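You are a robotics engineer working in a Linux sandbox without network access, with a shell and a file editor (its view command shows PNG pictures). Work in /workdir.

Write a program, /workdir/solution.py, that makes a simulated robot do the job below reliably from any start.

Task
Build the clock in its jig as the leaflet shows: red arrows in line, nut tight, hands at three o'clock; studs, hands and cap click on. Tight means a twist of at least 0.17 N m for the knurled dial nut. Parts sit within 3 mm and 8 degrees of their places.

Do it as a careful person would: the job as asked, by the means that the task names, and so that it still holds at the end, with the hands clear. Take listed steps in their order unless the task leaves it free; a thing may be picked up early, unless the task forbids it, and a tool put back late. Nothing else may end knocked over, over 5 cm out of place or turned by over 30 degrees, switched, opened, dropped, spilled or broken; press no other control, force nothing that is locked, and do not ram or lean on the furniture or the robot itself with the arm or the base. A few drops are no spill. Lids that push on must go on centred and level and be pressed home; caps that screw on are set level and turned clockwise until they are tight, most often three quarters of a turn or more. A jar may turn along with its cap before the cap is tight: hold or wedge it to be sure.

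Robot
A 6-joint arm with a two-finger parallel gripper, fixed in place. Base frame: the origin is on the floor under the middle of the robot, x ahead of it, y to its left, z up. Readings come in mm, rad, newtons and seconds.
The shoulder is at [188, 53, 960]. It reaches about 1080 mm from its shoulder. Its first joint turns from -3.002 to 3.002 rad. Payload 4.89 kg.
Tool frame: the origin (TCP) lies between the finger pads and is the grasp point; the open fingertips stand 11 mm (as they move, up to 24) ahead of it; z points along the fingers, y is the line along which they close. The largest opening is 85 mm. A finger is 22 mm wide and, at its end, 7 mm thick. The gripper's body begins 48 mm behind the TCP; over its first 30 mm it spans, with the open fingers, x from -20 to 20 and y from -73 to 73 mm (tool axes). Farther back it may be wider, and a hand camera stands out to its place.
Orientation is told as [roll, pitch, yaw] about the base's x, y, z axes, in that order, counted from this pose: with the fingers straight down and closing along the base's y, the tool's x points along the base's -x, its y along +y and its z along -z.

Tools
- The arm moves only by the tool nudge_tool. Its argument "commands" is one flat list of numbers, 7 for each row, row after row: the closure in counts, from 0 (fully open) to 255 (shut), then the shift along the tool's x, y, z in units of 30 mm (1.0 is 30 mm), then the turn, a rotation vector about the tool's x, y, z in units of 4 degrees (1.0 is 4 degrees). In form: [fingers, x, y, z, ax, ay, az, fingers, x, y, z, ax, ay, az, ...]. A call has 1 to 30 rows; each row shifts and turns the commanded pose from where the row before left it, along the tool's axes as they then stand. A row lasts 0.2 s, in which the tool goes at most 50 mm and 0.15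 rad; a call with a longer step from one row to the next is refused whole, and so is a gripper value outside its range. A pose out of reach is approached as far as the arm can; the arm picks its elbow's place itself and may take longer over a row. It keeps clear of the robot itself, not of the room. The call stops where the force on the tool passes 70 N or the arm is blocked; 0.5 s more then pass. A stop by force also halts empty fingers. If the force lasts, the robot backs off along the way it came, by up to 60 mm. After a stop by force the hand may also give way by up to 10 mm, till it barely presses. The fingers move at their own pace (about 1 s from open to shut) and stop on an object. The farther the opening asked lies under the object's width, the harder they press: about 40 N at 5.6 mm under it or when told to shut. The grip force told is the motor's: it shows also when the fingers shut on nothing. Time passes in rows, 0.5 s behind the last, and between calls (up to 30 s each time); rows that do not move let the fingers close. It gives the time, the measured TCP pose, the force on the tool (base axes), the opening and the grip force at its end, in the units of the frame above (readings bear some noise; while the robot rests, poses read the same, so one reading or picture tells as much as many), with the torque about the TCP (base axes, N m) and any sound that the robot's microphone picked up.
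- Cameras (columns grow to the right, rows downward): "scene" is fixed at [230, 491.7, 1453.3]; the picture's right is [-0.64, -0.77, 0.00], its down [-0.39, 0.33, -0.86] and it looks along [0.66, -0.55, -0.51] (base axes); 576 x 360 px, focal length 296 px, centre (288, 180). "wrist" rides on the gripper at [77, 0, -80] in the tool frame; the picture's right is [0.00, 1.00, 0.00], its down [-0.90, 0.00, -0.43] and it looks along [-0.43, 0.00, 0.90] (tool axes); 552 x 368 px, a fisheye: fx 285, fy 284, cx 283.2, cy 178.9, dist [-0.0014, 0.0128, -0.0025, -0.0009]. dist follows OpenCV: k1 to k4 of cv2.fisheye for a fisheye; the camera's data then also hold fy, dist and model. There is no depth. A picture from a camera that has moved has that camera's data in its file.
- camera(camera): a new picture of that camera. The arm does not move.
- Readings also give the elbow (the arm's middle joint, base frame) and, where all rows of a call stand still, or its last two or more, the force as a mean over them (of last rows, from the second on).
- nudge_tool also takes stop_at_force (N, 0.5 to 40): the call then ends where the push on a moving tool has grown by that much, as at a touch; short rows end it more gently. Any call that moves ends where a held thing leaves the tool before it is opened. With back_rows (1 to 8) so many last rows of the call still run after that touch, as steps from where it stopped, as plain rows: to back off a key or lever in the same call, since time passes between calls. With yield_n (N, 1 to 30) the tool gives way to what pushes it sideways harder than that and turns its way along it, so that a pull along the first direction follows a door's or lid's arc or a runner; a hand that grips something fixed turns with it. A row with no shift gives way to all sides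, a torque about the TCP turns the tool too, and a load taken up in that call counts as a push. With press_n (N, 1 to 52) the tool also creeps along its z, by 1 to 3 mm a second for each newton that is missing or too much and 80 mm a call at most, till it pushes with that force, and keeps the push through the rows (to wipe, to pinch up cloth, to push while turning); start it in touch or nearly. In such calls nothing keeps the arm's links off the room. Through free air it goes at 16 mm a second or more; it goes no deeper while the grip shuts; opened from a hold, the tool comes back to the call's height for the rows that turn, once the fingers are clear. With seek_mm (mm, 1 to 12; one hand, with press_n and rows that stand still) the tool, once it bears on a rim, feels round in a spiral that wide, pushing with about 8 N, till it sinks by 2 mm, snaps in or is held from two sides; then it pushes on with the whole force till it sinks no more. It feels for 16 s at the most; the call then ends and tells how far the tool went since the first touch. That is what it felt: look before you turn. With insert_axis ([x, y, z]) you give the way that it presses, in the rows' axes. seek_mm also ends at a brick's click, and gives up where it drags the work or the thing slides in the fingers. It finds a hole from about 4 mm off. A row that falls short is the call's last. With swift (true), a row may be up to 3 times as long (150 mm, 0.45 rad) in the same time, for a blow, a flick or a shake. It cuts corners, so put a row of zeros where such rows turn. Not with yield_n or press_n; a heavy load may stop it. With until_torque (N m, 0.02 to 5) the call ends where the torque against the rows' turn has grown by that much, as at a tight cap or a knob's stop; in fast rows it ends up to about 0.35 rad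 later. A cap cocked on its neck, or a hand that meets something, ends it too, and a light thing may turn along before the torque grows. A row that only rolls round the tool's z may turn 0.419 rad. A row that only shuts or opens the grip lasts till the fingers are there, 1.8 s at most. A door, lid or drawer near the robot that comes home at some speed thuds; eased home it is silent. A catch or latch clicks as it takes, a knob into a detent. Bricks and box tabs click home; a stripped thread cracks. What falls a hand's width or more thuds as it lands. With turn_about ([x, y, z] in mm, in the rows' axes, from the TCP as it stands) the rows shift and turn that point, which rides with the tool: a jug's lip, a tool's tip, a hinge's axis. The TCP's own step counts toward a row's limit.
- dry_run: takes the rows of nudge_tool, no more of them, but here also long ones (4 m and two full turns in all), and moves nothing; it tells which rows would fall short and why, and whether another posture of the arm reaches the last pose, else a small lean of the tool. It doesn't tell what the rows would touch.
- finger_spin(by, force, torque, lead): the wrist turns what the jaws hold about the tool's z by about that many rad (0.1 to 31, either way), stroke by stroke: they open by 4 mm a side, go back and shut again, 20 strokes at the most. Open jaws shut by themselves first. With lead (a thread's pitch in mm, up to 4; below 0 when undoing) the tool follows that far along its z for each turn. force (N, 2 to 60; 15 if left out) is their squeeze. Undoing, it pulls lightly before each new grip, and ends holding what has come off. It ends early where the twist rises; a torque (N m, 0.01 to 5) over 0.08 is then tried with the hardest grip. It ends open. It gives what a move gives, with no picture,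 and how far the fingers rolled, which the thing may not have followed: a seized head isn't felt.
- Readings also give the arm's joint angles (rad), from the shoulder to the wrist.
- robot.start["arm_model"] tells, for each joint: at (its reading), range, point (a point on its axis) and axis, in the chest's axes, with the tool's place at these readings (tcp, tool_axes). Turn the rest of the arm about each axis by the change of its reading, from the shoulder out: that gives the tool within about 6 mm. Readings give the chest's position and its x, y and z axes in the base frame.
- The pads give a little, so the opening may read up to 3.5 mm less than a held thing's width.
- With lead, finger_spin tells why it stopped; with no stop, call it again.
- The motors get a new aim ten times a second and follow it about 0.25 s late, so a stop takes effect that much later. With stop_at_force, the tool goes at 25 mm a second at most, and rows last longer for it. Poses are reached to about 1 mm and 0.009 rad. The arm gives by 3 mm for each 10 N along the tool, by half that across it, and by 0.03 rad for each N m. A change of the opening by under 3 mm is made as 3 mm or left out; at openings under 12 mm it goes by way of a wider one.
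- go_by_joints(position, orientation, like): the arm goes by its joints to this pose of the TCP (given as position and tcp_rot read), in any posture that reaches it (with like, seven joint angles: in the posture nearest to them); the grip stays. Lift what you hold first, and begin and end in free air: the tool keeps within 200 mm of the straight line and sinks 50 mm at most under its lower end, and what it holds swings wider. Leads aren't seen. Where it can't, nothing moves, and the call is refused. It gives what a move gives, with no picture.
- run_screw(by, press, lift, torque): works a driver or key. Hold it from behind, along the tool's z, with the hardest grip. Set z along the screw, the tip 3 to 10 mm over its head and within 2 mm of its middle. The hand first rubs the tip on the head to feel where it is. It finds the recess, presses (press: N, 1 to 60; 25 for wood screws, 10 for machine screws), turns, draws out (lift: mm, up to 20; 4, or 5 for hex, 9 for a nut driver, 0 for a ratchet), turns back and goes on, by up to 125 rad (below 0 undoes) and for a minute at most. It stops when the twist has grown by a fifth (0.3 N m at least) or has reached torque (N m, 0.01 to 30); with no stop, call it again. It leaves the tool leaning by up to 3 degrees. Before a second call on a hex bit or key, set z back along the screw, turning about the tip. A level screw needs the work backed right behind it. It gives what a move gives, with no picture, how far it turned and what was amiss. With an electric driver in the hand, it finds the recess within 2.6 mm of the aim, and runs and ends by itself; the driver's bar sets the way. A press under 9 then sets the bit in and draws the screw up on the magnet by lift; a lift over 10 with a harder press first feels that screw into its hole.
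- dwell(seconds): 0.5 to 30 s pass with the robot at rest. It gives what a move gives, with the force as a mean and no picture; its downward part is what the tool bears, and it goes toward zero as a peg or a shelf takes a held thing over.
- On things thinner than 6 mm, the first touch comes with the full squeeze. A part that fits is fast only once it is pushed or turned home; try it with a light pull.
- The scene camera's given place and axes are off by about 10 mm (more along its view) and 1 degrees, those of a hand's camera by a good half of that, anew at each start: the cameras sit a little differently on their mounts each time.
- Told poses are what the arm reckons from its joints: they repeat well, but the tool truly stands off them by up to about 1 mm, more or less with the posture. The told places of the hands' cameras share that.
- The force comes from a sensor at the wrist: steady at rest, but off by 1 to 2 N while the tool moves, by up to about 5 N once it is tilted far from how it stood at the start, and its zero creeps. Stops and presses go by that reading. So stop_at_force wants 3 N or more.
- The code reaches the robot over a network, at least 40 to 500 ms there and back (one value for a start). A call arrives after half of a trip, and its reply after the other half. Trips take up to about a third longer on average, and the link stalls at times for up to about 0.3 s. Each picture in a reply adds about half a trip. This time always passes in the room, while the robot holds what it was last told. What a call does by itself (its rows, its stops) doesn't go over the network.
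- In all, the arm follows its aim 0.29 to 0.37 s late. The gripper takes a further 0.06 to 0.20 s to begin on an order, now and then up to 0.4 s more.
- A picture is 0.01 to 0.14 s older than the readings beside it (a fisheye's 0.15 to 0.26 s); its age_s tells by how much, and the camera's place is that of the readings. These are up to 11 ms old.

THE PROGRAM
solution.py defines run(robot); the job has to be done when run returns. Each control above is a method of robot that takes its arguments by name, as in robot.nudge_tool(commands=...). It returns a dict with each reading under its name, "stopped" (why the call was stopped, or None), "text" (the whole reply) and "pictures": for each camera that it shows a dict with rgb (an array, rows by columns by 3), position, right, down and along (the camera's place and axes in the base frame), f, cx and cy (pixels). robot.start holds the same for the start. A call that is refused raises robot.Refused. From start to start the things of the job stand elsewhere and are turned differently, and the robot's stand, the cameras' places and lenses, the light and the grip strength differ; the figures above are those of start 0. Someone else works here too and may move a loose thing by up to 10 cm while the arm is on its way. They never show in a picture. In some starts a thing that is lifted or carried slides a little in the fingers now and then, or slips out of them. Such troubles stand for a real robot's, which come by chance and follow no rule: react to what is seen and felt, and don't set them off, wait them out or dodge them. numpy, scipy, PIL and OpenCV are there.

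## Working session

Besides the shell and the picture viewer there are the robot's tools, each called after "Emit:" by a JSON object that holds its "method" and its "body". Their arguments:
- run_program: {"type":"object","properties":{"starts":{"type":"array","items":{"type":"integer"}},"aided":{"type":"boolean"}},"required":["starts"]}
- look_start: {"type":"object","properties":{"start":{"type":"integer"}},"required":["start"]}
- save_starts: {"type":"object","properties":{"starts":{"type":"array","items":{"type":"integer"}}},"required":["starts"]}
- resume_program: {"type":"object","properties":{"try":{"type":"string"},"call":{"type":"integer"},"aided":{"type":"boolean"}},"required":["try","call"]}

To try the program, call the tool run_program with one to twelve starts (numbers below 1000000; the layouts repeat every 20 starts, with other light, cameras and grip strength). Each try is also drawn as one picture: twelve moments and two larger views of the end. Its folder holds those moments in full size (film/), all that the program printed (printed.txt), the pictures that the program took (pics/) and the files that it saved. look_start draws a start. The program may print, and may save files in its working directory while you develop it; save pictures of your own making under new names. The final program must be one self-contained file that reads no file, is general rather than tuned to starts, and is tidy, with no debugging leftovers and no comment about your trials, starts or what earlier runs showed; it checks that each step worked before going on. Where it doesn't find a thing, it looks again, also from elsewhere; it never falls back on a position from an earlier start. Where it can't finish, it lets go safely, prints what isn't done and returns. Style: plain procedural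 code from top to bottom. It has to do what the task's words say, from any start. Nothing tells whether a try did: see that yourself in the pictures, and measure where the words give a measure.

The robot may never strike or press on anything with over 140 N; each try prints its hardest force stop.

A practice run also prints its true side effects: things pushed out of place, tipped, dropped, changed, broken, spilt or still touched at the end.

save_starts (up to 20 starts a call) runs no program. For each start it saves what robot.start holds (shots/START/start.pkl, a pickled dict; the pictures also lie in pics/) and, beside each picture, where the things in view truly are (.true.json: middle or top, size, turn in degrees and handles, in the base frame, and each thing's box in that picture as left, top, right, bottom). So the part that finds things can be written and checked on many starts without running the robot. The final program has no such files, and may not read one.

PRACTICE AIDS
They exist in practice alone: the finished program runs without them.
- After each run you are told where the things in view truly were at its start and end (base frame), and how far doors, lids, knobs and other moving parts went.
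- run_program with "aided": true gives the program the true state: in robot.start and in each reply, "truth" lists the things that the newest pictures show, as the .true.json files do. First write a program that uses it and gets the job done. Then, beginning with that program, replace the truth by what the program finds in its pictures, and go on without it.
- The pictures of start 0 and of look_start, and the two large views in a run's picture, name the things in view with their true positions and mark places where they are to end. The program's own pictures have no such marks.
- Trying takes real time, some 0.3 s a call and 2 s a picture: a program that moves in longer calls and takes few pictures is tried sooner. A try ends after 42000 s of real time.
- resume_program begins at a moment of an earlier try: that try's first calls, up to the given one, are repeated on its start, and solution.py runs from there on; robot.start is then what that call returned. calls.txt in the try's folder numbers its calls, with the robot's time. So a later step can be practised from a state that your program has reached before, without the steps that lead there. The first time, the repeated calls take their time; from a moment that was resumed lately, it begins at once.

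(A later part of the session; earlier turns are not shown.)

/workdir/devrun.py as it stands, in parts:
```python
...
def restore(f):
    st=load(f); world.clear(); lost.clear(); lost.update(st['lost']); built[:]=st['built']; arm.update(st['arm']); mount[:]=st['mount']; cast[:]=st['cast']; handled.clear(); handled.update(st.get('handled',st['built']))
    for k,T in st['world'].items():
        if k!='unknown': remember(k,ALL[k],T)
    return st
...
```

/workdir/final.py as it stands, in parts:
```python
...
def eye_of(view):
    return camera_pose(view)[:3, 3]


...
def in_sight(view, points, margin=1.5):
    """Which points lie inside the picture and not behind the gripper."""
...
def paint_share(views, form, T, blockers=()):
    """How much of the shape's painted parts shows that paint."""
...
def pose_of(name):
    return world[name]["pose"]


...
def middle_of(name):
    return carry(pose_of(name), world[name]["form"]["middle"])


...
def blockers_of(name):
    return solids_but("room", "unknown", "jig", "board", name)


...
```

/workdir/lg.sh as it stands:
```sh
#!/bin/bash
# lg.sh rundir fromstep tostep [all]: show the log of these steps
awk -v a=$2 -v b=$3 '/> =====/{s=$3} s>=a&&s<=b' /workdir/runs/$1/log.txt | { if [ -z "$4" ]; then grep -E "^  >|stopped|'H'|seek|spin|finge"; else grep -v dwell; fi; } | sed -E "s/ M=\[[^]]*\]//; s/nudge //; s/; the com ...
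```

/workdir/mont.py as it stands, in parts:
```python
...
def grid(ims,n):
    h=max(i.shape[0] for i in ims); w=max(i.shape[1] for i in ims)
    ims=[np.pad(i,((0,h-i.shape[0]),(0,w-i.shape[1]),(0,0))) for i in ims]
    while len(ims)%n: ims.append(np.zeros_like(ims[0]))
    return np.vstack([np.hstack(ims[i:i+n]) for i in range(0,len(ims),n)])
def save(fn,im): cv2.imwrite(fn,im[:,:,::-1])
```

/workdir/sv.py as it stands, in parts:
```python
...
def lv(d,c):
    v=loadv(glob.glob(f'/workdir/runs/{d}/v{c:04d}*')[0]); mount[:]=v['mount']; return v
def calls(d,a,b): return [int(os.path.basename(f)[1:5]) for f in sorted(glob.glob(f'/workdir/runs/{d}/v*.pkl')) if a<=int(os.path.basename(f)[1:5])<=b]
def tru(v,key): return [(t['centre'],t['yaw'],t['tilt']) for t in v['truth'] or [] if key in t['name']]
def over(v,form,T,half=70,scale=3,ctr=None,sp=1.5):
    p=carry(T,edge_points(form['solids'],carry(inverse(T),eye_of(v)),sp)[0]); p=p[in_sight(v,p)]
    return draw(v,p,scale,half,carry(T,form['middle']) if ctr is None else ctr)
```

```bash
cd /workdir && cat runs/026_start127/printed.txt | head -20; ./lg.sh 026_start127 0 99 | grep -vE "descend|FORCE|track_clock|spin|finge|check_grip|hover" | cut -c1-170 | head -120
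```

```text
movement: the brass stud B is no longer where it was
Traceback (most recent call last):
  File "/workdir/devrun.py", line 48, in main
    dump(robot,i); robot.tag=f'_{i:02d}'; say('=====',i,step.__name__,name,round(time.time()-t0)); lib.attempt(robot,step,name)
                                                                                                   ~~~~~~~~~~~^^^^^^^^^^^^^^^^^
  File "/workdir/src/i_steps.py", line 262, in attempt
    return step(robot, name)
  File "/workdir/src/i_steps.py", line 185, in seat_part
    find(robot, name)
    ~~~~^^^^^^^^^^^^^
  File "/workdir/src/i_steps.py", line 54, in find
    raise Missing(f"the {name} is not to be seen")
lib.Missing: the brass stud B is not to be seen

calls 719 wall 929
 > ===== 0 survey table 0
 > recognise board q=0.75 [797.97 -487.14 747.7] [-0. 0.4 15.6]
 > recognise dial q=0.82 [716.11 87.16 767.61] [-0.2 0.1 5.7]
 > recognise movement q=0.75 [653.75 -522.58 739.83] [0.3 0.1 118.1]
 > recognise hour hand q=0.62 [797.74 -487.12 756.23] [-0.2 0.8 -74.4]
 > recognise minute hand q=0.71 [806.09 -583.73 756.34] [-1.1 1.1 15.4]
 > recognise nut q=0.79 [652.53 -327.74 739.92] [-0. 0. -0.]
 > recognise cap q=0.79 [516.14 -531.01 739.88] [-0. -0. 0.]
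 > recognise brass stud A q=0.60 [794.88 -212.98 755.26] [-179.8 90. 59.]
 > recognise brass stud B q=0.60 [659.7 -214.12 755.32] [179.8 90. -56.7]
 > recognise brass stud C q=0.60 [677.92 -320.97 747.55] [178.4 90. -53.8]
 > recognise white stud q=0.56 [724.11 -355.69 747.25] [0.7 90. 148.6]
 > recognise hanger q=0.27 [681.7 113.94 772.56] [1.2 -34.2 -12.4]
 > recognise hanger q=0.75 [700.63 -144.97 769.27] [-5.6 4.3 96.5]
 > ===== 1 seat_part movement 195
 > best_grasp hanger room 3.6 cost 1.3 exact True tool [5.9 -19.2 -85.]
 > sight_again hanger q=0.70 moved [0.18 -0.71 -0.05] 0.0 -> [700.81 -145.68 769.22] [-5.6 4.3 96.5]
 > recognise hanger q=0.67 [570.01 -397.84 744.96] [-0.3 -22.8 119.8]
 > park hanger
 > best_grasp brass stud B room 0.4 cost 1.6 exact False tool [-0. -0. -11.5]
 > sight_again brass stud B q=0.00 moved [0.4 1.05 0.] 0.4 -> [660.11 -213.07 755.33] [-179.9 90. -56.8]
 > best_grasp brass stud A room 4.0 cost 1.3 exact False tool [-0. 0. -31.2]
 > sight_again brass stud A q=0.61 moved [0.07 -0.06 -0.02] 0.2 -> [794.95 -213.04 755.24] [-179.9 90. 59.1]
 > recognise brass stud A q=0.60 [566.96 -483.78 747.52] [1.3 90. -149.2]
 > park brass stud A
 > sits_right movement False [653.75 -522.58 739.83] [0.3 0.1 118.1]
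 > best_grasp movement room 4.0 cost 0.0 exact True tool [-0.3 -0.1 -61.9]
 > sight_again movement q=0.79 moved [0.41 -0.43 -0.62] 0.1 -> [654.16 -523.01 739.21] [0.2 0.1 118.1]
#255 491.9 {'press_n': 8, 'seek_mm': 2, 'rows': 2} p=[708.9, -199.2, 776.9] F=[-1.83, 0.36, 6.3] w=55.9/34.7 ['the tool went since the first touch: [-0.8, 0.7, -5.9]', 's
 > look_at_seat movement [709.2 -199.55 747.81] [-0.1 0.4 0.1]
 > sits_right movement True [709.2 -199.55 747.81] [-0.1 0.4 0.1]
 > ===== 2 seat_part hanger 308
 > sits_right hanger False [570.01 -397.84 744.96] [-0.3 -22.8 119.8]
 > best_grasp hanger room 4.0 cost 0.0 exact True tool [0.3 22.8 -60.2]
 > sight_again hanger q=0.73 moved [0.16 -0.17 -0.09] 0.3 -> [570.17 -398.01 744.87] [-0.3 -23. 120.1]
#289 564.9 {'press_n': 8, 'seek_mm': 2, 'rows': 2} p=[730.9, -200.3, 789.9] F=[1.13, 0.03, 7.1] w=24.0/35.0 ['the tool went since the first touch: [0.8, 0.2, -11.9]', 'st
 > look_at_seat hanger [709.65 -200.21 766.99] [0.4 -0.3 0.4]
 > sits_right hanger True [709.65 -200.21 766.99] [0.4 -0.3 0.4]
 > ===== 3 seat_part dial 361
 > sits_right dial False [716.11 87.16 767.61] [-0.2 0.1 5.7]
 > best_rim_grasp (-1, 155, 1, np.float64(4.978109929976085))
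 > sight_again dial q=0.81 moved [1.6 0.22 0.45] 0.1 -> [717.7 87.38 768.06] [-0.1 0.1 5.8]
 > look_at_seat dial [709.68 -199.55 767.44] [-0.3 0.1 1.6]
 > sits_right dial True [709.68 -199.55 767.44] [-0.3 0.1 1.6]
 > ===== 4 seat_part nut 412
 > sits_right nut False [652.53 -327.74 739.92] [-0. 0. -0.]
 > best_grasp nut room 4.0 cost 0.0 exact True tool [-0. 0. 20.]
 > sight_again nut q=0.83 moved [-0.2 0.07 0.04] 0.0 -> [652.34 -327.67 739.96] [-0. 0. -0.]
 > look_at_seat nut [710.2 -200.19 779.7] [-2.9 -0.7 0.]
 > sits_right nut True [710.2 -200.19 779.7] [-2.9 -0.7 0.]
 > ===== 5 tighten_nut nut 447
 > look_at_seat nut [709.86 -199.78 773.63] [-4.2 -0.8 0.]
 > ===== 6 seat_part white stud 634
 > sits_right white stud False [724.11 -355.69 747.25] [0.7 90. 148.6]
 > best_grasp white stud room 1.8 cost 0.5 exact True tool [-0. -11. -32.]
 > sight_again white stud q=0.60 moved [0.52 -0.31 0.] 0.2 -> [724.63 -356.01 747.25] [0.4 90. 148.5]
 > look_at_seat white stud [779.4 -199.53 775.33] [-2.1 0.7 -0.]
 > sits_right white stud True [779.4 -199.53 775.33] [-2.1 0.7 -0.]
 > ===== 7 press_home white stud 667
#443 1026.0 {'press_n': 30, 'rows': 6, 'H': 'snap'} p=[780.3, -200.3, 809.6] F=[-2.7, 1.78, 23.26] w=0.0/24.4 ['heard: snap']
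 > ===== 8 seat_part brass stud A 687
 > sits_right brass stud A False [566.96 -483.78 747.52] [1.3 90. -149.2]
 > best_grasp brass stud A room 1.6 cost 0.0 exact True tool [-0. -8. 29.5]
 > sight_again brass stud A q=0.66 moved [0.04 -0.25 -0.04] 0.1 -> [567. -484.03 747.48] [179.7 90. 29.1]
 > look_at_seat brass stud A [709.49 -269.03 775.28] [1.7 -0.6 -0.]
 > sits_right brass stud A True [709.49 -269.03 775.28] [1.7 -0.6 -0.]
 > ===== 9 press_home brass stud A 721
#488 1105.0 {'press_n': 30, 'rows': 6, 'H': 'snap'} p=[710.1, -269.6, 809.9] F=[-3.42, 2.16, 23.19] w=0.0/25.2 ['heard: snap']
 > ===== 10 seat_part brass stud B 742
 > look_at_seat brass stud B none
 > recognise brass stud B q=0.29 [800.78 -494.78 754.65] [173. 90. -87.4]
 > recognise brass stud B q=0.37 [652.54 -258.19 754.97] [-173.1 90. 51.3]
 > recognise brass stud B q=0.19 [672.15 -313.46 747.35] [-18.3 90. -70.7]
 > recognise brass stud B q=0.11 [526.83 -386.28 746.93] [-2.9 90. -144.2]
 > recognise brass stud B q=0.14 [567.7 -349.93 746.7] [179.5 90. -179.3]
 > recognise brass stud B q=0.20 [804.75 -515.75 754.41] [-178. 90. 117.]
 > recognise brass stud B q=0.17 [809.08 -582.77 754.55] [177.4 90. 33.1]
 > recognise brass stud B q=0.17 [996.11 -743.69 746.8] [178.9 90. 2.4]
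```

```bash
cd /workdir && cat sv.py; ls runs/026_start126/ | grep -E "^v0(0|4[0-3])" | tr '\n' ' '; cat src/c_fitting.py src/c_search.py src/b_camera.py
```

```text
"""sv.py rundir name call call ... : overlay of held-part fits"""
from devrun import *
def lv(d,c):
    v=loadv(glob.glob(f'/workdir/runs/{d}/v{c:04d}*')[0]); mount[:]=v['mount']; return v
def calls(d,a,b): return [int(os.path.basename(f)[1:5]) for f in sorted(glob.glob(f'/workdir/runs/{d}/v*.pkl')) if a<=int(os.path.basename(f)[1:5])<=b]
def tru(v,key): return [(t['centre'],t['yaw'],t['tilt']) for t in v['truth'] or [] if key in t['name']]
def over(v,form,T,half=70,scale=3,ctr=None,sp=1.5):
    p=carry(T,edge_points(form['solids'],carry(inverse(T),eye_of(v)),sp)[0]); p=p[in_sight(v,p)]
    return draw(v,p,scale,half,carry(T,form['middle']) if ctr is None else ctr)
v0003_00.pkl v0006_00.pkl v0009_00.pkl v0012_00.pkl v0015_00.pkl v0018_00.pkl v0021_00.pkl v0024_00.pkl v0027_00.pkl v0030_00.pkl v0033_00.pkl v0036_00.pkl v0039_00.pkl v0042_00.pkl v0045_00.pkl v0048_00.pkl v0051_00.pkl v0054_00.pkl v0057_00.pkl v0060_00.pkl v0063_00.pkl v0066_00.pkl v0069_00.pkl v0072_00.pkl v0075_00.pkl v0078_00.pkl v0081_00.pkl v0084_00.pkl v0087_00.pkl v0090_00.pkl v0093_00.pkl v0096_00.pkl v0099_00.pkl v0400_06.pkl v0406_06.pkl v0409_06.pkl v0412_06.pkl v0415_06.pkl v0418_06.pkl v0421_06.pkl v0424_06.pkl v0427_06.pkl v0431_06.pkl v0437_06.pkl # ---------------------------------------------------------------- matching shapes to pictures


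def edge_strength(step, colour, level, shading):
    """How strongly a step between two colours speaks for an edge.

    A change of hue counts in full. A change of brightness, which may be a shadow, counts by the share `shading`.
    """
    hue = np.cross(step, colour) / level ** 2
    return np.concatenate([hue, shading * step.sum(axis=-1, keepdims=True) / (np.sqrt(3) * level)], axis=-1)


def trace_edges(view, shape, T, reach, blockers=()):
    """Look across each edge of the shape for the nearest clear edge in the picture."""
    eye = eye_of(view)
    distance = np.linalg.norm(eye - T[:3, 3])
    local, along, weight = edge_points(shape["solids"], carry(inverse(T), eye), max(distance / 140, shape["spacing"]))
    points = carry(T, local)
    keep = in_sight(view, points) & ~hidden(blockers, points, eye)
    seen = weight[keep].sum() / max(weight.sum(), 1e-9)
    if keep.sum() < 4:
        return None
    local, along, weight, points = local[keep], along[keep], weight[keep], points[keep]
    pixels = project(view, points)
    tangent = project(view, carry(T, local + 0.1 * along)) - pixels
    weight = weight * np.linalg.norm(tangent, axis=1) * 10
    across = unit(tangent)[:, ::-1] * [1, -1]
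    offsets = np.arange(-reach - 1.5, reach + 1.6, 0.5)
    line = pixels[:, None] + across[:, None] * offsets[None, :, None]
    sideways = unit(tangent)[:, None] * 0.8
    before, after = sample(view["smooth"], line - sideways), sample(view["smooth"], line + sideways)
    colours = (before + after) / 2
    level = np.linalg.norm(colours, axis=2).mean(axis=1)[:, None, None] + 30
    middle = colours[:, 2:-2]
    strength = np.linalg.norm(edge_strength((colours[:, 4:] - colours[:, :-4]), middle, level, shape["shading"]), axis=2)
    crosswise = np.linalg.norm(edge_strength((after - before)[:, 2:-2] * 1.25, middle, level, shape["shading"]), axis=2)
    offsets = offsets[2:-2]
    left, centre, right = strength[:, :-2], strength[:, 1:-1], strength[:, 2:]
    clear = (centre >= left) & (centre >= right) & (centre > 1.3 * crosswise[:, 1:-1])
    merit = clear * np.sqrt(centre) * np.exp(-0.5 * (offsets[1:-1] / (0.8 * reach)) ** 2)
    row, best = np.arange(len(pixels)), merit.argmax(axis=1)
    bend = (2 * centre - left - right)[row, best] + 1e-9
    offset = offsets[1:-1][best] + 0.25 * np.clip((right - left)[row, best] / bend, -1, 1)
    peak = (centre * clear)[row, best]
    return dict(view=view, local=local, across=across, target=pixels + across * offset[:, None], miss=offset,
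                weight=weight, trust=peak ** 2 / (peak ** 2 + 0.03 ** 2), seen=seen)


def edge_misses(traces, T, error=None):
    return np.concatenate([np.sum((project(t["view"], carry(T, t["local"]), error) - t["target"]) * t["across"], axis=1)
                           for t in traces])


def solve_robustly(misses, start, weight, prior, spread, scale):
    """Gauss-Newton steps on misses(x) in pixels, with outliers weighed down and x held near the prior."""
    x = start.copy()
    nudges = np.diag(np.minimum(spread, 1.0) * 1e-3)
    for _ in range(3):
        now = misses(x)
        slopes = np.stack([(misses(x + n) - now) / n.sum() for n in nudges], axis=1)
        w = weight / (1 + (now / scale) ** 2) ** 2
        hold = np.diag(1 / spread ** 2)
        x -= np.linalg.solve(slopes.T @ (slopes * w[:, None]) + hold, slopes.T @ (w * now) + hold @ (x - prior))
    return x


def support(traces):
    """The share of a shape's edges that the pictures bear out."""
    total = sum(t["weight"].sum() for t in traces)
    return sum((t["weight"] * t["trust"] * np.exp(-0.5 * (t["miss"] / 0.9) ** 2)).sum() for t in traces) / max(total, 1e-9)


def fit(views, shape, T, spread, reaches=(5, 3, 2, 2), blockers=(), axes=np.eye(3)):
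    """Refine a pose. spread: how far it may be off, in mm and degrees, along and about the axes."""
    def moved(x):
        turn = axes @ x[3:]
        return stepped(T, np.r_[axes @ x[:3], turn - shape["turned"] * (turn @ T[:3, 2]) * T[:3, 2]])

    spread = np.array(spread, float) * [1, 1, 1, *[np.pi / 180] * 3]
    step, traces = np.zeros(6), []
    for reach in (*reaches, None):
        traces = [t for t in (trace_edges(v, shape, moved(step), reach or 2, blockers) for v in views) if t]
        if not traces or reach is None:
            break
        weight = np.concatenate([t["weight"] * t["trust"] for t in traces]) / 4
        step = solve_robustly(lambda x: edge_misses(traces, moved(x)), step, weight, 0 * step, spread, 0.5 * reach)
    return moved(step), support(traces)
# ---------------------------------------------------------------- searching pictures for shapes

# The table's colour as this camera shows it.
cast = np.ones(3)


def free_pixels(view):
    """A mask of the picture without the gripper, the borders and the lens's dark corners."""
    if "free" not in view:
        mask = np.zeros(view["rgb"].shape[:2], np.uint8)
        cv2.circle(mask, tuple(int(c) for c in view["centre"]), 300, 1, -1)
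        mask[:3], mask[-3:], mask[:, :3], mask[:, -3:] = 0, 0, 0, 0
        for part in gripper_solids(view["opening"], 3.0)[:-1]:
            outline = project(view, carry(view["tool"], part["corners"]))
            cv2.fillConvexPoly(mask, cv2.convexHull(outline.astype(np.int32)), 0)
        view["free"] = mask
    return view["free"]


def learn_cast(views):
    """Take the commonest greyish colour at table height for neutral."""
    area = np.stack(np.meshgrid(np.arange(500, 800, 6.0), np.arange(-600, 350, 6.0), [TABLE]), axis=-1)[:, :, 0]
    found = []
    for view in views:
        pixels = project(view, area)
        found.append(sample(view["rgb"], pixels)[sample(free_pixels(view), pixels) > 0])
    found = np.vstack(found).astype(float) + 1
    found /= found.mean(axis=1, keepdims=True)
    cast[:] = np.median(found[np.ptp(found, axis=1) < 0.45], axis=0)


HUES = dict(red=(358, 16), orange=(22, 11), brass=(42, 16), yellow=(52, 14), wood=(35, 25), blue=(225, 60))


def paint_map(view, paint):
    """How much each pixel looks like the paint, from 0 to 1."""
    if paint not in view:
        hue, saturation, value = cv2.split(cv2.cvtColor((view["rgb"] / cast).astype(np.float32), cv2.COLOR_RGB2HSV))
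        saturation = saturation * value / (value + 6)
        if paint in HUES:
            middle, width = HUES[paint]
            least = 0.1 if paint in ("wood", "blue") else 0.35
            view[paint] = np.exp(-(wrap(hue - middle) / width) ** 4) * np.clip((saturation - least) / 0.45, 0, 1)
        else:
            low = np.clip(value * (1 - saturation), 0, 255)
            usual = cv2.medianBlur(low[::4, ::4].astype(np.uint8), 25).astype(np.float32)
            usual = cv2.resize(usual, low.shape[::-1]) + 1
            lighter = np.clip((low - usual) / np.clip(0.5 * (255 - usual), 15, 0.4 * usual + 15), 0, 1)
            view[paint] = lighter * np.clip(2 - saturation / 0.17, 0, 1)
    return view[paint]


def top_maps(views, area, height, cell, form, blockers):
    """Seen from above at one height over the ground, merged over the views: the edges' doubled directions, and the paint."""
    x0, x1, y0, y1 = area
    size = int((x1 - x0) / cell / 8) * 8, int((y1 - y0) / cell / 8) * 8
    coarse = np.stack(np.meshgrid(x0 + cell * (np.arange(0, size[0], 8) + 3.5), y0 + cell * (np.arange(0, size[1], 8) + 3.5),
                                  [height], indexing="ij"), axis=-1)[:, :, 0]
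    coarse[..., 2] += ground(coarse)
    total = np.zeros((*size, 4), np.float32)
    for view in views:
        rays = eye_of(view) - coarse
        distance = np.linalg.norm(rays, axis=-1)
        worth = (rays[..., 2] / distance) ** 4 * (300 / distance) ** 3
        worth[worth > 0.004] *= ~hidden(blockers, coarse[worth > 0.004], eye_of(view))
        pixels, weight = (cv2.resize(a.astype(np.float32), size[::-1]) for a in (project(view, coarse), worth))
        weight *= cv2.erode(sample(free_pixels(view), pixels), np.ones((5, 5)))
        rows, columns = np.nonzero(weight > 0.004)
        if len(rows) == 0:
            continue
        window = np.s_[rows.min():rows.max() + 1, columns.min():columns.max() + 1]
        colour = cv2.GaussianBlur(sample(view["rgb"], pixels[window]).astype(np.float32), (0, 0), 0.8)
        level_of = np.linalg.norm(colour, axis=2, keepdims=True) + 30
        dx, dy = (edge_strength(cv2.Sobel(colour, -1, *order) / 4, colour, level_of, form["shading"])
                  for order in ((0, 1), (1, 0)))
        xx, yy, xy = (np.einsum("ijk,ijk->ij", a, b) for a, b in ((dx, dx), (dy, dy), (dx, dy)))
        strength = xx + yy + 0.035 ** 2
        paint = sample(paint_map(view, form["paint"]), pixels[window])
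        total[window] += np.dstack([(xx - yy) / strength, 2 * xy / strength, paint, np.ones_like(paint)]) * weight[window][..., None]
    return total[..., :3] / (total[..., 3:] + 0.004)


def top_template(form, T, cell, half):
    """What top_maps would show of a shape that lies at the origin."""
    points, along, weight = edge_points(form["solids"], carry(inverse(T), 1e4 * UP), cell / 2)
    along = along @ T[:3, :3].T
    weight = weight * np.linalg.norm(along[:, :2], axis=1)
    doubled = 2 * np.arctan2(along[:, 1], along[:, 0])
    template = np.zeros((2 * half + 1, 2 * half + 1, 3), np.float32)
    rows, columns = (np.round(carry(T, points)[:, :2] / cell).astype(int) + half).T
    np.add.at(template, (rows, columns), -np.c_[np.cos(doubled), np.sin(doubled), 0 * doubled] * weight[:, None] / weight.sum())
    inside = np.zeros(template.shape[:2], np.uint8)
    for part in form["solids"]:
        if part["paint"]:
            outline = (carry(T, part["corners"])[:, 1::-1] / cell + half) * 16
            cv2.fillConvexPoly(inside, cv2.convexHull(outline.astype(np.int32)), 1, shift=4)
    around = cv2.dilate(inside, np.ones((9, 9))) - cv2.dilate(inside, np.ones((3, 3)))
    template[..., 2] = inside / max(inside.sum(), 1) - around / max(around.sum(), 1)
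    return template


def search(views, form, lying, area, height, cell, yaws, count, blur=0.7, blockers=()):
    """The likeliest poses of a shape in an area, best first, each with its score.

    lying is its pose on the ground at the origin without a turn; height is where it shows best.
    """
    maps = top_maps(views, area, height, cell, form, blockers)
    maps[..., :2] = cv2.GaussianBlur(maps[..., :2], (0, 0), blur) * max(1.0, blur)
    extent = max(np.linalg.norm(carry(lying, part["corners"])[:, :2], axis=1).max() for part in form["solids"])
    half = int(extent / cell) + 6
    best, best_yaw = np.full(maps.shape[:2], -1.0, np.float32), np.zeros(maps.shape[:2])
    for yaw in yaws:
        template = top_template(form, pose(yaw=yaw) @ lying, cell, half)
        score = sum(cv2.filter2D(maps[..., k], -1, template[..., k], borderType=cv2.BORDER_CONSTANT) for k in range(3))
        best_yaw[score > best] = yaw
        best = np.maximum(best, score)
    found = []
    for _ in range(count):
        row, column = np.unravel_index(best.argmax(), best.shape)
        place = np.array([area[0] + row * cell, area[2] + column * cell, 0.0])
        found.append((pose(place + ground(place) * UP, best_yaw[row, column]) @ lying, best[row, column]))
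        cv2.circle(best, (int(column), int(row)), int(max(0.5 * extent, 11) / cell), -1.0, -1)
    return found


def paint_share(views, form, T, blockers=()):
    """How much of the shape's painted parts shows that paint."""
    parts = [part["corners"] for part in form["solids"] if part["paint"]]
    if not parts:
        return 1.0
    points = carry(T, np.vstack([share * corners + (1 - share) * corners.mean(axis=0) for corners in parts for share in (0.3, 0.6)]))
    total = weight = 1e-9
    for view in views:
        seen = points[in_sight(view, points) & ~hidden(blockers, points, eye_of(view))]
        if len(seen):
            nearness = np.linalg.norm(eye_of(view) - T[:3, 3]) ** -2
            total += nearness * sample(paint_map(view, form["paint"]), project(view, seen)[None]).sum()
            weight += nearness * len(seen)
    return total / (weight + 1e-8)
# ---------------------------------------------------------------- the wrist camera

# How the camera truly sits against its told place: three shifts and three turns.
mount = np.zeros(6)


def new_view(picture, tool, opening):
    left, _, right = np.linalg.svd(np.array([picture["right"], picture["down"], picture["along"]], float).T)
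    told = np.eye(4)
    told[:3, :3] = left @ right
    told[:3, 3] = picture["position"]
    rgb = np.asarray(picture["rgb"], np.uint8)
    return dict(rgb=rgb, smooth=cv2.GaussianBlur(rgb.astype(np.float32), (0, 0), 0.6), told=told, tool=tool, opening=opening,
                focal=np.array([picture["f"], picture["fy"]]), dist=np.array(picture["dist"]),
                centre=np.array([picture["cx"], picture["cy"]]))


def camera_pose(view, error=None):
    return view["told"] @ stepped(np.eye(4), mount if error is None else error)


def eye_of(view):
    return camera_pose(view)[:3, 3]


def project(view, points, error=None):
    q = carry(inverse(camera_pose(view, error)), points)
    off_axis = np.hypot(q[..., 0], q[..., 1]) + 1e-9
    angle = np.arctan2(off_axis, q[..., 2])
    bent = angle * np.polyval(np.r_[view["dist"][::-1], 1], np.minimum(angle, 1.6) ** 2)
    return q[..., :2] * (bent / off_axis)[..., None] * view["focal"] + view["centre"]


def sample(image, pixels):
    pixels = pixels.astype(np.float32)
    return cv2.remap(image, pixels[..., 0], pixels[..., 1], cv2.INTER_LINEAR, borderMode=cv2.BORDER_REPLICATE)


@lru_cache(maxsize=64)
def gripper_solids(opening, margin=0.0):
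    """The fingers, their links and the body, in the tool's frame."""
    half, tip = opening / 2, fingertip(opening)
    parts = []
    for side in (0, 180):
        # Outlines are given in the tool's y and z and are drawn out along its x.
        frame = pose(yaw=side) @ pose(yaw=90, roll=90)
        pad = [(half, tip + margin), (half, tip - 38), (half + 8 + margin, tip - 38),
               (half + 8 + margin, tip + margin)]
        back = [(half + 6, tip - 6), (half + 6, tip - 40), (half + 24 + margin, tip - 40), (half + 9 + margin, tip - 6)]
        links = [(half, tip - 36), (4, -85), (70, -95), (max(66, half + 34), tip - 58), (half + 24, tip - 36)]
        parts += [solid(pad, -11 - margin, 11 + margin, frame=frame), solid(back, -9 - margin, 9 + margin, frame=frame),
                  solid(links, -20 - margin, 20 + margin, frame=frame)]
    return parts + [box(-24, 24, -40, 40, -90, -46)]


def fingertip(opening):
    """How far the fingertips stand ahead of the TCP."""
    return 11 + np.sqrt(57.5 ** 2 - (opening / 2 - 5.6) ** 2) - 44.1


def in_sight(view, points, margin=1.5):
    """Which points lie inside the picture and not behind the gripper."""
    pixels = project(view, points)
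    rows, columns = view["rgb"].shape[:2]
    inside = (pixels > 3).all(axis=1) & (pixels < [columns - 4, rows - 4]).all(axis=1)
    inside &= np.linalg.norm(pixels - view["centre"], axis=1) < 300
    to_tool = inverse(view["tool"])
    return inside & ~hidden(gripper_solids(view["opening"], margin), carry(to_tool, points),
                            carry(to_tool, eye_of(view)))
```

```bash
cd /workdir && cat > t4.py <<'E'
from sv import *
d='026_start126'
st=restore(f'runs/{d}/ck06.pkl')
ims=[]
for c in (400,431):
    v=lv(d,c); ims.append(over(v,FORMS['white stud'],pose_of('white stud'),40,4,sp=3))
for c in (406,409,412,415,418,421,424,427):
    v=lv(d,c)
    for n in ('hour hand','white stud'):
        p=middle_of(n)
        if in_sight(v,p[None])[0] and np.linalg.norm(eye_of(v)-p)<190: ims.append(over(v,FORMS[n],pose_of(n),40,4,sp=3)); print(c,n)
save('v/a.png',grid(ims[:12],4))
E
python3 t4.py
```

```text
412 hour hand
412 white stud
415 hour hand
418 hour hand
421 white stud
424 white stud
427 white stud
```

View /workdir/v/a.png

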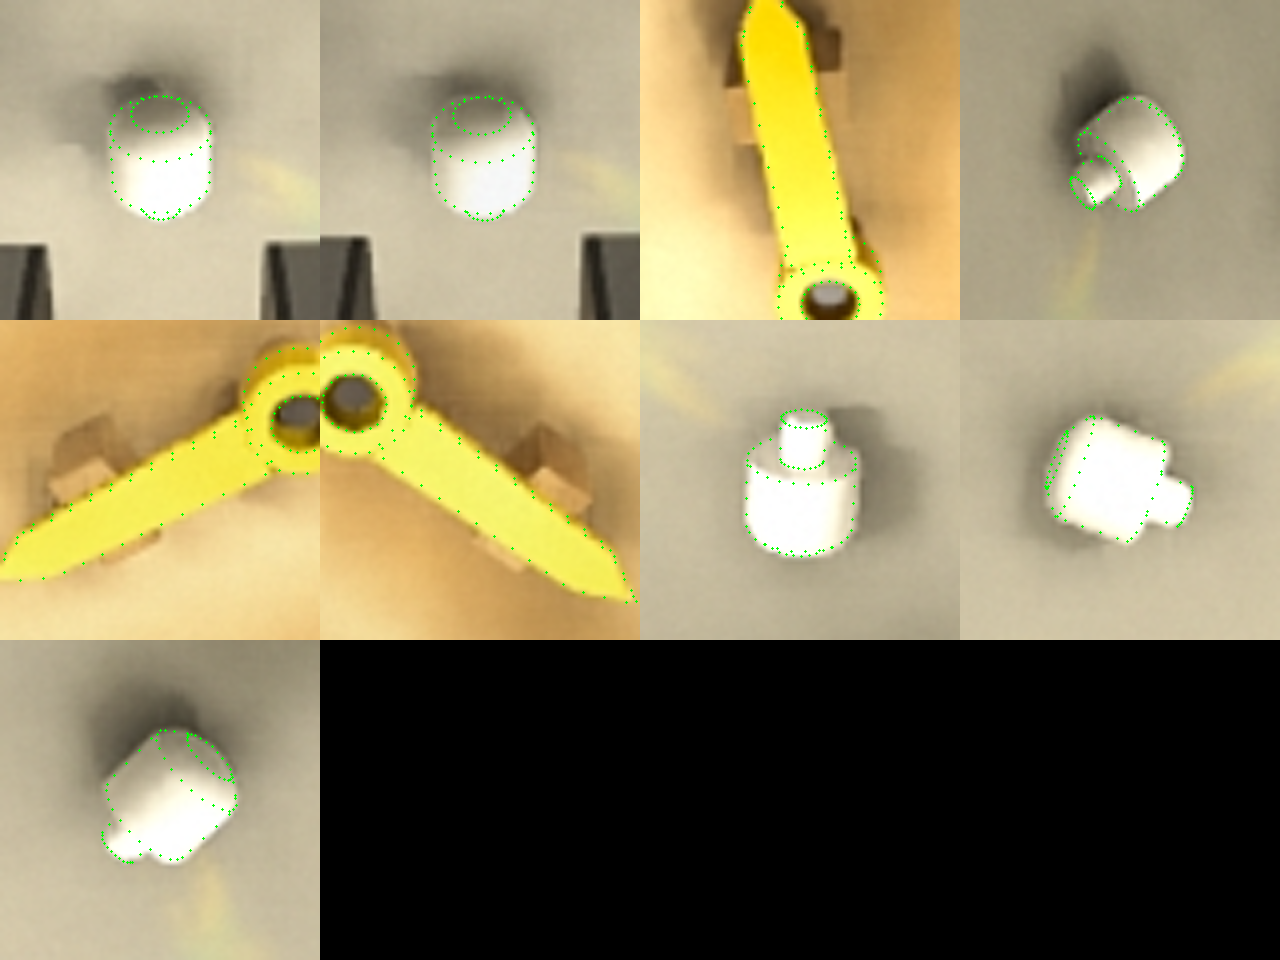

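```bash
cd /workdir && cat > t5.py <<'E'
import glob,re,collections
for kind in ('sight_again','recognise'):
    d=collections.defaultdict(list)
    for f in glob.glob('runs/02[0-9]_*/log.txt')+glob.glob('runs/019*/log.txt'):
        seen=set()
        for l in open(f):
            m=re.match(r'  > '+kind+r' ([a-zA-Z ]+) q=([\d.]+)',l)
            if m:
                n=re.sub(' [ABC]$','',m[1]); d[n].append(float(m[2]))
    print(kind)
    for n,v in d.items():
        v=sorted(v); print(' ',n,len(v),[x for x in v if x<0.55][:45],'...',v[len(v)//2])
E
python3 t5.py
cat > t4.py <<'E'
from sv import *
d='026_start126'
st=restore(f'runs/{d}/ck06.pkl')
for n,cs in (('white stud',[400]),('white stud',[421,424,427]),('hour hand',[412,415,418]),('hour hand',[406,409])):
    vs=[lv(d,c) for c in cs]
    T,e=fit(vs,FORMS[n],pose_of(n),LYING,(3,2,2),blockers_of(n)); print(n,e,paint_share(vs,FORMS[n],T))
print(cast)
E
python3 t4.py
```

```text
sight_again
  movement 9 [] ... 0.75
  hanger 18 [] ... 0.74
  brass stud 77 [0.0, 0.51] ... 0.64
  dial 9 [] ... 0.81
  nut 9 [] ... 0.82
  white stud 14 [0.29, 0.31, 0.39, 0.44, 0.5, 0.5] ... 0.58
  hour hand 4 [] ... 0.67
  minute hand 4 [] ... 0.72
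  cap 4 [] ... 0.79
recognise
  board 9 [] ... 0.76
  dial 17 [0.0, 0.0, 0.09, 0.09, 0.1, 0.11, 0.12, 0.12] ... 0.78
  movement 9 [] ... 0.75
  hour hand 10 [0.44, 0.44] ... 0.61
  minute hand 9 [] ... 0.71
  nut 10 [] ... 0.77
  cap 9 [] ... 0.78
  brass stud 102 [0.11, 0.11, 0.14, 0.17, 0.17, 0.19, 0.2, 0.24, 0.27, 0.27, 0.29, 0.37] ... 0.61
  white stud 28 [0.0, 0.0, 0.0, 0.01, 0.15, 0.17, 0.21, 0.22, 0.22, 0.25, 0.25, 0.26, 0.48, 0.5, 0.5, 0.5, 0.52, 0.52, 0.53, 0.54, 0.54] ... 0.5
  hanger 75 [0.0, 0.0, 0.0, 0.0, 0.0, 0.19, 0.2, 0.21, 0.21, 0.21, 0.22, 0.22, 0.22, 0.23, 0.23, 0.23, 0.23, 0.23, 0.23, 0.23, 0.23, 0.23, 0.24, 0.24, 0.24, 0.24, 0.25, 0.25, 0.25, 0.26, 0.26, 0.26, 0.27, 0.27, 0.27, 0.27, 0.27, 0.27, 0.27, 0.27, 0.28, 0.28, 0.28, 0.28, 0.28] ... 0.27
white stud 0.29269612106057885 0.5935366670523083
white stud 0.5286266952016541 0.7944357200186413
hour hand 0.5891783499593046 0.33818932828049897
hour hand 0.531331102407919 0.11004701467424872
[1.08 1.03 0.88]
```

```bash
cd /workdir && ./lg.sh 026_start123 0 2 | grep -vE "FORCE" | cut -c1-200 | sed -n '12,75p'
```

```text
 > recognise white stud q=0.55 [825.17 -373.19 747.48] [-3.8 90. 128.7]
 > recognise hanger q=0.62 [836.42 -317.1 745.01] [0.6 -23. 64.]
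 > ===== 1 seat_part movement 179
 > sits_right movement False [610.67 -611.68 739.44] [0. 0. -148.2]
 > best_grasp movement room 4.0 cost 0.0 exact True tool [0. -0. -58.2]
 > sight_again movement q=0.80 moved [0.53 -0.39 -0.52] 0.1 -> [611.21 -612.08 738.93] [0.1 0. -148.2]
 > descend left -0.6
 > check_grip movement q=1 [-0.84 0.25 27.15] [180. -0.1 -90.]
 > check_grip movement q=0 [-0.98 0.29 30.06] [180. -0.1 -90.]
 > track_clock q=0.83 [709.75 -200.01 747.83] [0.1 -0. 0.]
 > check_grip movement q=1 [-0.53 0.28 30.13] [178.7 -0.1 -90.1]
 > track_clock q=0.84 [709.84 -199.91 747.88] [0.1 -0. 0.]
 > check_grip movement q=2 [-0.5 0.28 30.15] [178.5 -0.1 -90.1]
 > track_clock q=0.83 [709.82 -199.85 747.95] [0.1 -0. 0.]
 > hover err [0.46 0.47 0.34] 0.4 tool [-0.1 -1.5 89.9]
 > descend left -0.8
 > look_at_seat movement [710.52 -199.96 747.] [-0.1 0.1 -0.]
 > sits_right movement True [710.52 -199.96 747.] [-0.1 0.1 -0.]
 > ===== 2 seat_part hanger 219
 > sits_right hanger False [836.42 -317.1 745.01] [0.6 -23. 64.]
 > best_grasp hanger room 4.0 cost 0.4 exact True tool [-0.7 38. -116.2]
 > sight_again hanger q=0.75 moved [0.21 0.2 -0.05] 0.0 -> [836.63 -316.9 744.96] [0.6 -23. 64.]
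 > descend left -0.4
 > check_grip hanger q=1 [-21.48 0.12 15.4] [179.8 -15.7 -0.2]
 > check_grip hanger q=2 [-21.83 0.25 15.42] [-179.8 -14.1 0.2]
 > track_clock q=0.48 [711.17 -199.32 747.03] [-0.1 0.1 0.]
 > check_grip hanger q=3 [-21.82 0.3 15.44] [-179.5 -13.8 0.3]
 > track_clock q=0.65 [713.99 -199.41 747.05] [-0.1 0.1 0.3]
 > check_grip hanger q=4 [-21.8 0.34 15.45] [-179.3 -13.7 0.4]
 > track_clock q=0.68 [714.35 -199.36 747.09] [-0.1 0.1 0.4]
 > check_grip hanger q=5 [-21.78 0.36 15.45] [-179.1 -13.6 0.5]
 > track_clock q=0.49 [714.03 -199.1 747.1] [-0.1 0.1 0.]
 > hover err [0.15 -0.38 0.8] 0.3 tool [1.1 13.6 -179.2]
 > descend left 27.9
#225 395.9 {'press_n': 8, 'seek_mm': 2, 'rows': 2} p=[729.6, -198.4, 802.3] F=[-2.45, 1.85, 4.3] w=24.1/40.7 ['the tool went since the first touch: [-1.9, -0.2, -15.7]', 'stopped in row 2: it sank and
 > descend left 11.6
#229 418.2 {'press_n': 8, 'seek_mm': 2, 'rows': 2} p=[728.6, -198.1, 802.2] F=[-1.97, 0.72, 7.88] w=24.1/41.1 ['the tool went since the first touch: [-0.6, 0.2, -0.1]']
 > descend left 11.9
#233 430.1 {'press_n': 8, 'seek_mm': 2, 'rows': 2} p=[729.1, -200.6, 801.9] F=[-0.15, 0.19, 7.96] w=24.1/40.9 ['the tool went since the first touch: [0.6, -3.0, -0.1]', 'stopped in row 2: it sank and 
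 > check_grip hanger q=0 [-21.16 0.17 13.1] [-179.2 -19.1 1.]
 > track_clock q=0.53 [714.25 -199.05 747.11] [-0.1 0.1 0.3]
 > check_grip hanger q=1 [-20.99 0.15 13.13] [-179. -19.1 1.1]
 > track_clock q=0.55 [713.98 -199.16 747.12] [-0.1 0.1 0.2]
 > check_grip hanger q=2 [-21.04 0.14 13.16] [-178.8 -19.1 1.1]
 > track_clock q=0.44 [714.16 -198.95 747.12] [-0.1 0.1 0.2]
 > hover err [0.13 -0.28 0.57] 0.4 tool [1.6 19. -178.4]
 > descend left 21.4
#247 453.6 {'press_n': 8, 'seek_mm': 2, 'rows': 2} p=[727.4, -198.0, 801.5] F=[-2.63, 2.47, 5.65] w=24.1/40.6 ['the tool went since the first touch: [-1.3, -0.1, -9.0]', 'stopped in row 2: it sank and
 > descend left 11.8
#251 476.1 {'press_n': 8, 'seek_mm': 2, 'rows': 2} p=[726.9, -198.4, 801.1] F=[-2.11, 0.14, 8.02] w=24.1/40.6 ['the tool went since the first touch: [-0.4, -0.3, -0.4]']
 > descend left 11.4
#255 498.4 {'press_n': 8, 'seek_mm': 2, 'rows': 2} p=[726.6, -198.3, 801.0] F=[1.37, 2.54, 7.92] w=24.1/41.3 ['the tool went since the first touch: [-0.2, 0.2, 0.0]']
 > check_grip hanger q=0 [-20.07 0.27 10.83] [-178.9 -25. 1.1]
 > track_clock q=0.50 [713.85 -198.73 747.13] [-0.1 0.1 0.4]
 > check_grip hanger q=1 [-20.5 0.29 10.89] [-178.6 -24.1 0.9]
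 > track_clock q=0.17 [713.85 -198.73 747.13] [-0.1 0.1 0.4]
 > check_grip hanger q=2 [-20.56 0.31 10.96] [-178.5 -24. 0.8]
 > track_clock q=0.25 [713.85 -198.73 747.13] [-0.1 0.1 0.4]
 > check_grip hanger q=3 [-20.6 0.32 11.03] [-178.4 -23.8 0.8]
 > track_clock q=0.19 [713.85 -198.73 747.13] [-0.1 0.1 0.4]
 > hover err [0.15 -0.24 -0.31] 0.3 tool [2.2 23.8 -178.3]
 > descend left 27.9
#272 524.1 {'press_n': 8, 'seek_mm': 2, 'rows': 2} p=[725.3, -198.5, 800.5] F=[-2.85, 2.77, 4.32] w=24.1/41.1 ['the tool went since the first touch: [-1.8, -0.2, -9.3]', 'stopped in row 2: it sank and
 > descend left 11.7
```

```bash
cd /workdir && cat > t4.py <<'E'
from sv import *
d='026_start123'
st=restore(f'runs/{d}/ck02.pkl')
cs=calls(d,205,225); print(cs)
ims=[]
for c in cs[1:5]:
    v=lv(d,c); print(tru(v,'movement')); ims.append(over(v,MOVEMENT,pose_of('movement'),100,3,sp=2))
save('v/a.png',grid(ims,2))
E
python3 t4.py
```

```text
[210, 213, 216, 219, 222]
[([710.0, -200.0, 776.0], -90.0, 0)]
[([710.0, -200.0, 776.0], -90.0, 0)]
[([710.0, -200.0, 776.0], -90.0, 0)]
[([710.0, -200.0, 776.0], -90.0, 0)]
```

View /workdir/v/a.png

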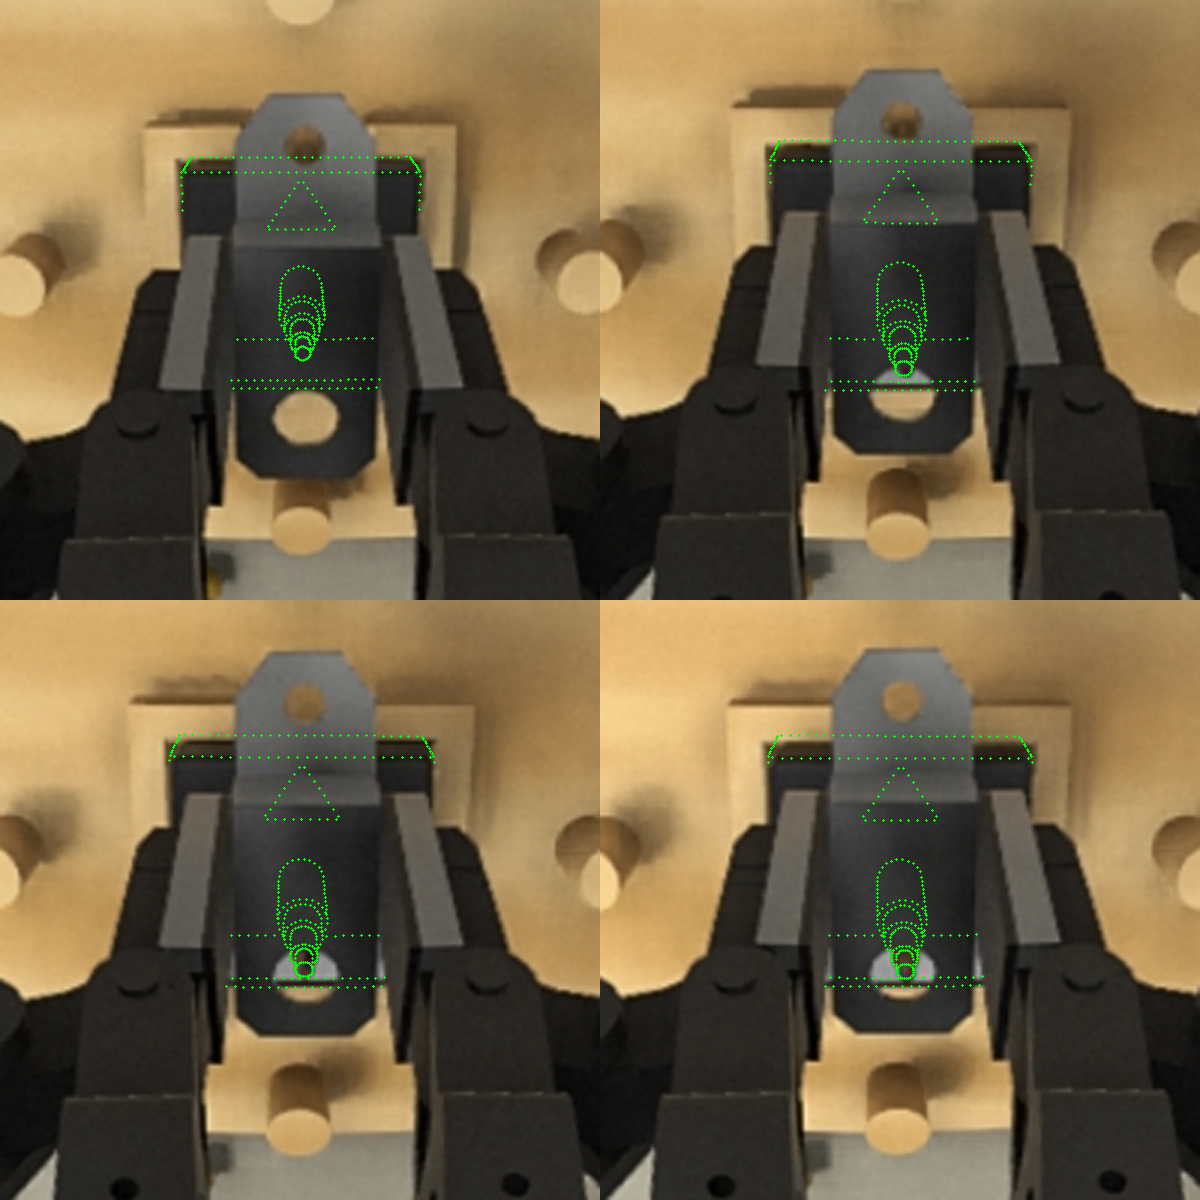

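```bash
cd /workdir && ./lg.sh 026_start123 2 2 | grep -vE "FORCE|descend|check_grip|track_cl|seek" | cut -c1-200 | sed -n '5,60p'; cat runs/026_start123/printed.txt | head
```

```text
 > hover err [0.15 -0.38 0.8] 0.3 tool [1.1 13.6 -179.2]
 > hover err [0.13 -0.28 0.57] 0.4 tool [1.6 19. -178.4]
 > hover err [0.15 -0.24 -0.31] 0.3 tool [2.2 23.8 -178.3]
 > recognise hanger q=0.70 [545.9 -579.88 744.7] [0.7 -24.4 59.9]
 > sits_right hanger False [545.9 -579.88 744.7] [0.7 -24.4 59.9]
 > best_grasp hanger room 4.0 cost 0.0 exact True tool [-0.7 24.4 -120.1]
 > sight_again hanger q=0.79 moved [0.21 0.06 0.04] 0.3 -> [546.11 -579.83 744.73] [0.7 -24.4 60.2]
 > hover err [-0.56 0.4 -0.28] 0.4 tool [0.5 -0.2 -179.9]
 > hover err [-0.21 -0.76 -0.68] 0.6 tool [1.8 31.1 -179.]
 > hover err [-6.05 0.43 -2.86] 9.4 tool [2.2 28.6 -178.7]
 > recognise hanger q=0.70 [544.8 -582.25 744.59] [0.7 -24.4 58.8]
 > sits_right hanger False [544.8 -582.25 744.59] [0.7 -24.4 58.8]
 > best_grasp hanger room 4.0 cost 0.0 exact True tool [-0.7 24.4 -121.2]
 > sight_again hanger q=0.80 moved [0.3 -0.17 -0.02] 0.1 -> [545.1 -582.42 744.57] [0.7 -24.5 58.9]
 > hover err [-0.32 -0.2 -0.34] 0.2 tool [0.6 -0.5 -179.8]
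 > look_at_seat hanger none
 > recognise hanger q=0.61 [947.96 -369.06 754.93] [3.4 -4.6 -85.]
 > sits_right hanger False [947.96 -369.06 754.93] [3.4 -4.6 -85.]
 > best_grasp hanger room -1000.0 
 > best_grasp hanger room -1000.0 
 > recognise hanger q=0.27 [470.4 -783.16 748.89] [106.1 -4.1 -90.9]
 > recognise hanger q=0.22 [504.09 -838.3 738.67] [179.9 0.9 -179.7]
 > recognise hanger q=0.74 [936.24 -150.8 743.36] [4.6 -16. -91.8]
 > sits_right hanger False [936.24 -150.8 743.36] [4.6 -16. -91.8]
 > best_grasp hanger room -1000.0 
 > best_grasp hanger room -1000.0 
 > recognise hanger q=0.28 [470.15 -781.19 750.59] [105.3 0.6 -89.5]
 > recognise hanger q=0.23 [504.56 -838.53 737.74] [-179.6 1.3 179.7]
 > recognise hanger q=0.62 [934.94 -195.45 745.21] [1.7 -15.6 87.3]
 > sits_right hanger False [934.94 -195.45 745.21] [1.7 -15.6 87.3]
 > best_grasp hanger room -1000.0 
 > best_grasp hanger room -1000.0 
 > recognise hanger q=0.26 [470.32 -792.17 749.95] [105.8 7.5 -87.8]
 > recognise hanger q=0.28 [469.59 -792.14 752.4] [105.1 3.3 -88.9]
 > recognise hanger q=0.33 [683.12 -203.47 754.25] [-83.5 -8. 91.2]
 > recognise hanger q=0.79 [936.85 -150.98 744.42] [13.6 -16.5 -92.3]
 > sits_right hanger False [936.85 -150.98 744.42] [13.6 -16.5 -92.3]
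 > best_grasp hanger room -1000.0 
 > best_grasp hanger room -1000.0 
 > recognise hanger q=0.29 [470.1 -781.25 750.47] [105.5 -0.2 -89.8]
 > recognise hanger q=0.25 [470.2 -815.83 750.98] [-105.9 1.4 89.5]
 > recognise hanger q=0.80 [934.57 -151.87 743.43] [3.5 -16.3 -87.5]
 > sits_right hanger False [934.57 -151.87 743.43] [3.5 -16.3 -87.5]
 > best_grasp hanger room -1000.0 
 > best_grasp hanger room -1000.0 
 > recognise hanger q=0.28 [470.19 -781.24 749.75] [105.7 -0.3 -89.8]
 > recognise hanger q=0.28 [469.98 -792.21 751.22] [105.3 1.3 -89.3]
 > recognise hanger q=0.59 [938.02 -176.88 743.97] [5.9 -23.4 -95.1]
 > sits_right hanger False [938.02 -176.88 743.97] [5.9 -23.4 -95.1]
 > best_grasp hanger room -1000.0 
 > best_grasp hanger room -1000.0 
hanger: the hanger does not go into its place
hanger: the hanger does not go into its place
hanger: there is no room to take the hanger
hanger: there is no room to take the hanger
hanger: there is no room to take the hanger
hanger: there is no room to take the hanger
hanger: there is no room to take the hanger
hanger: there is no room to take the hanger
Traceback (most recent call last):
  File "/workdir/devrun.py", line 48, in main
```

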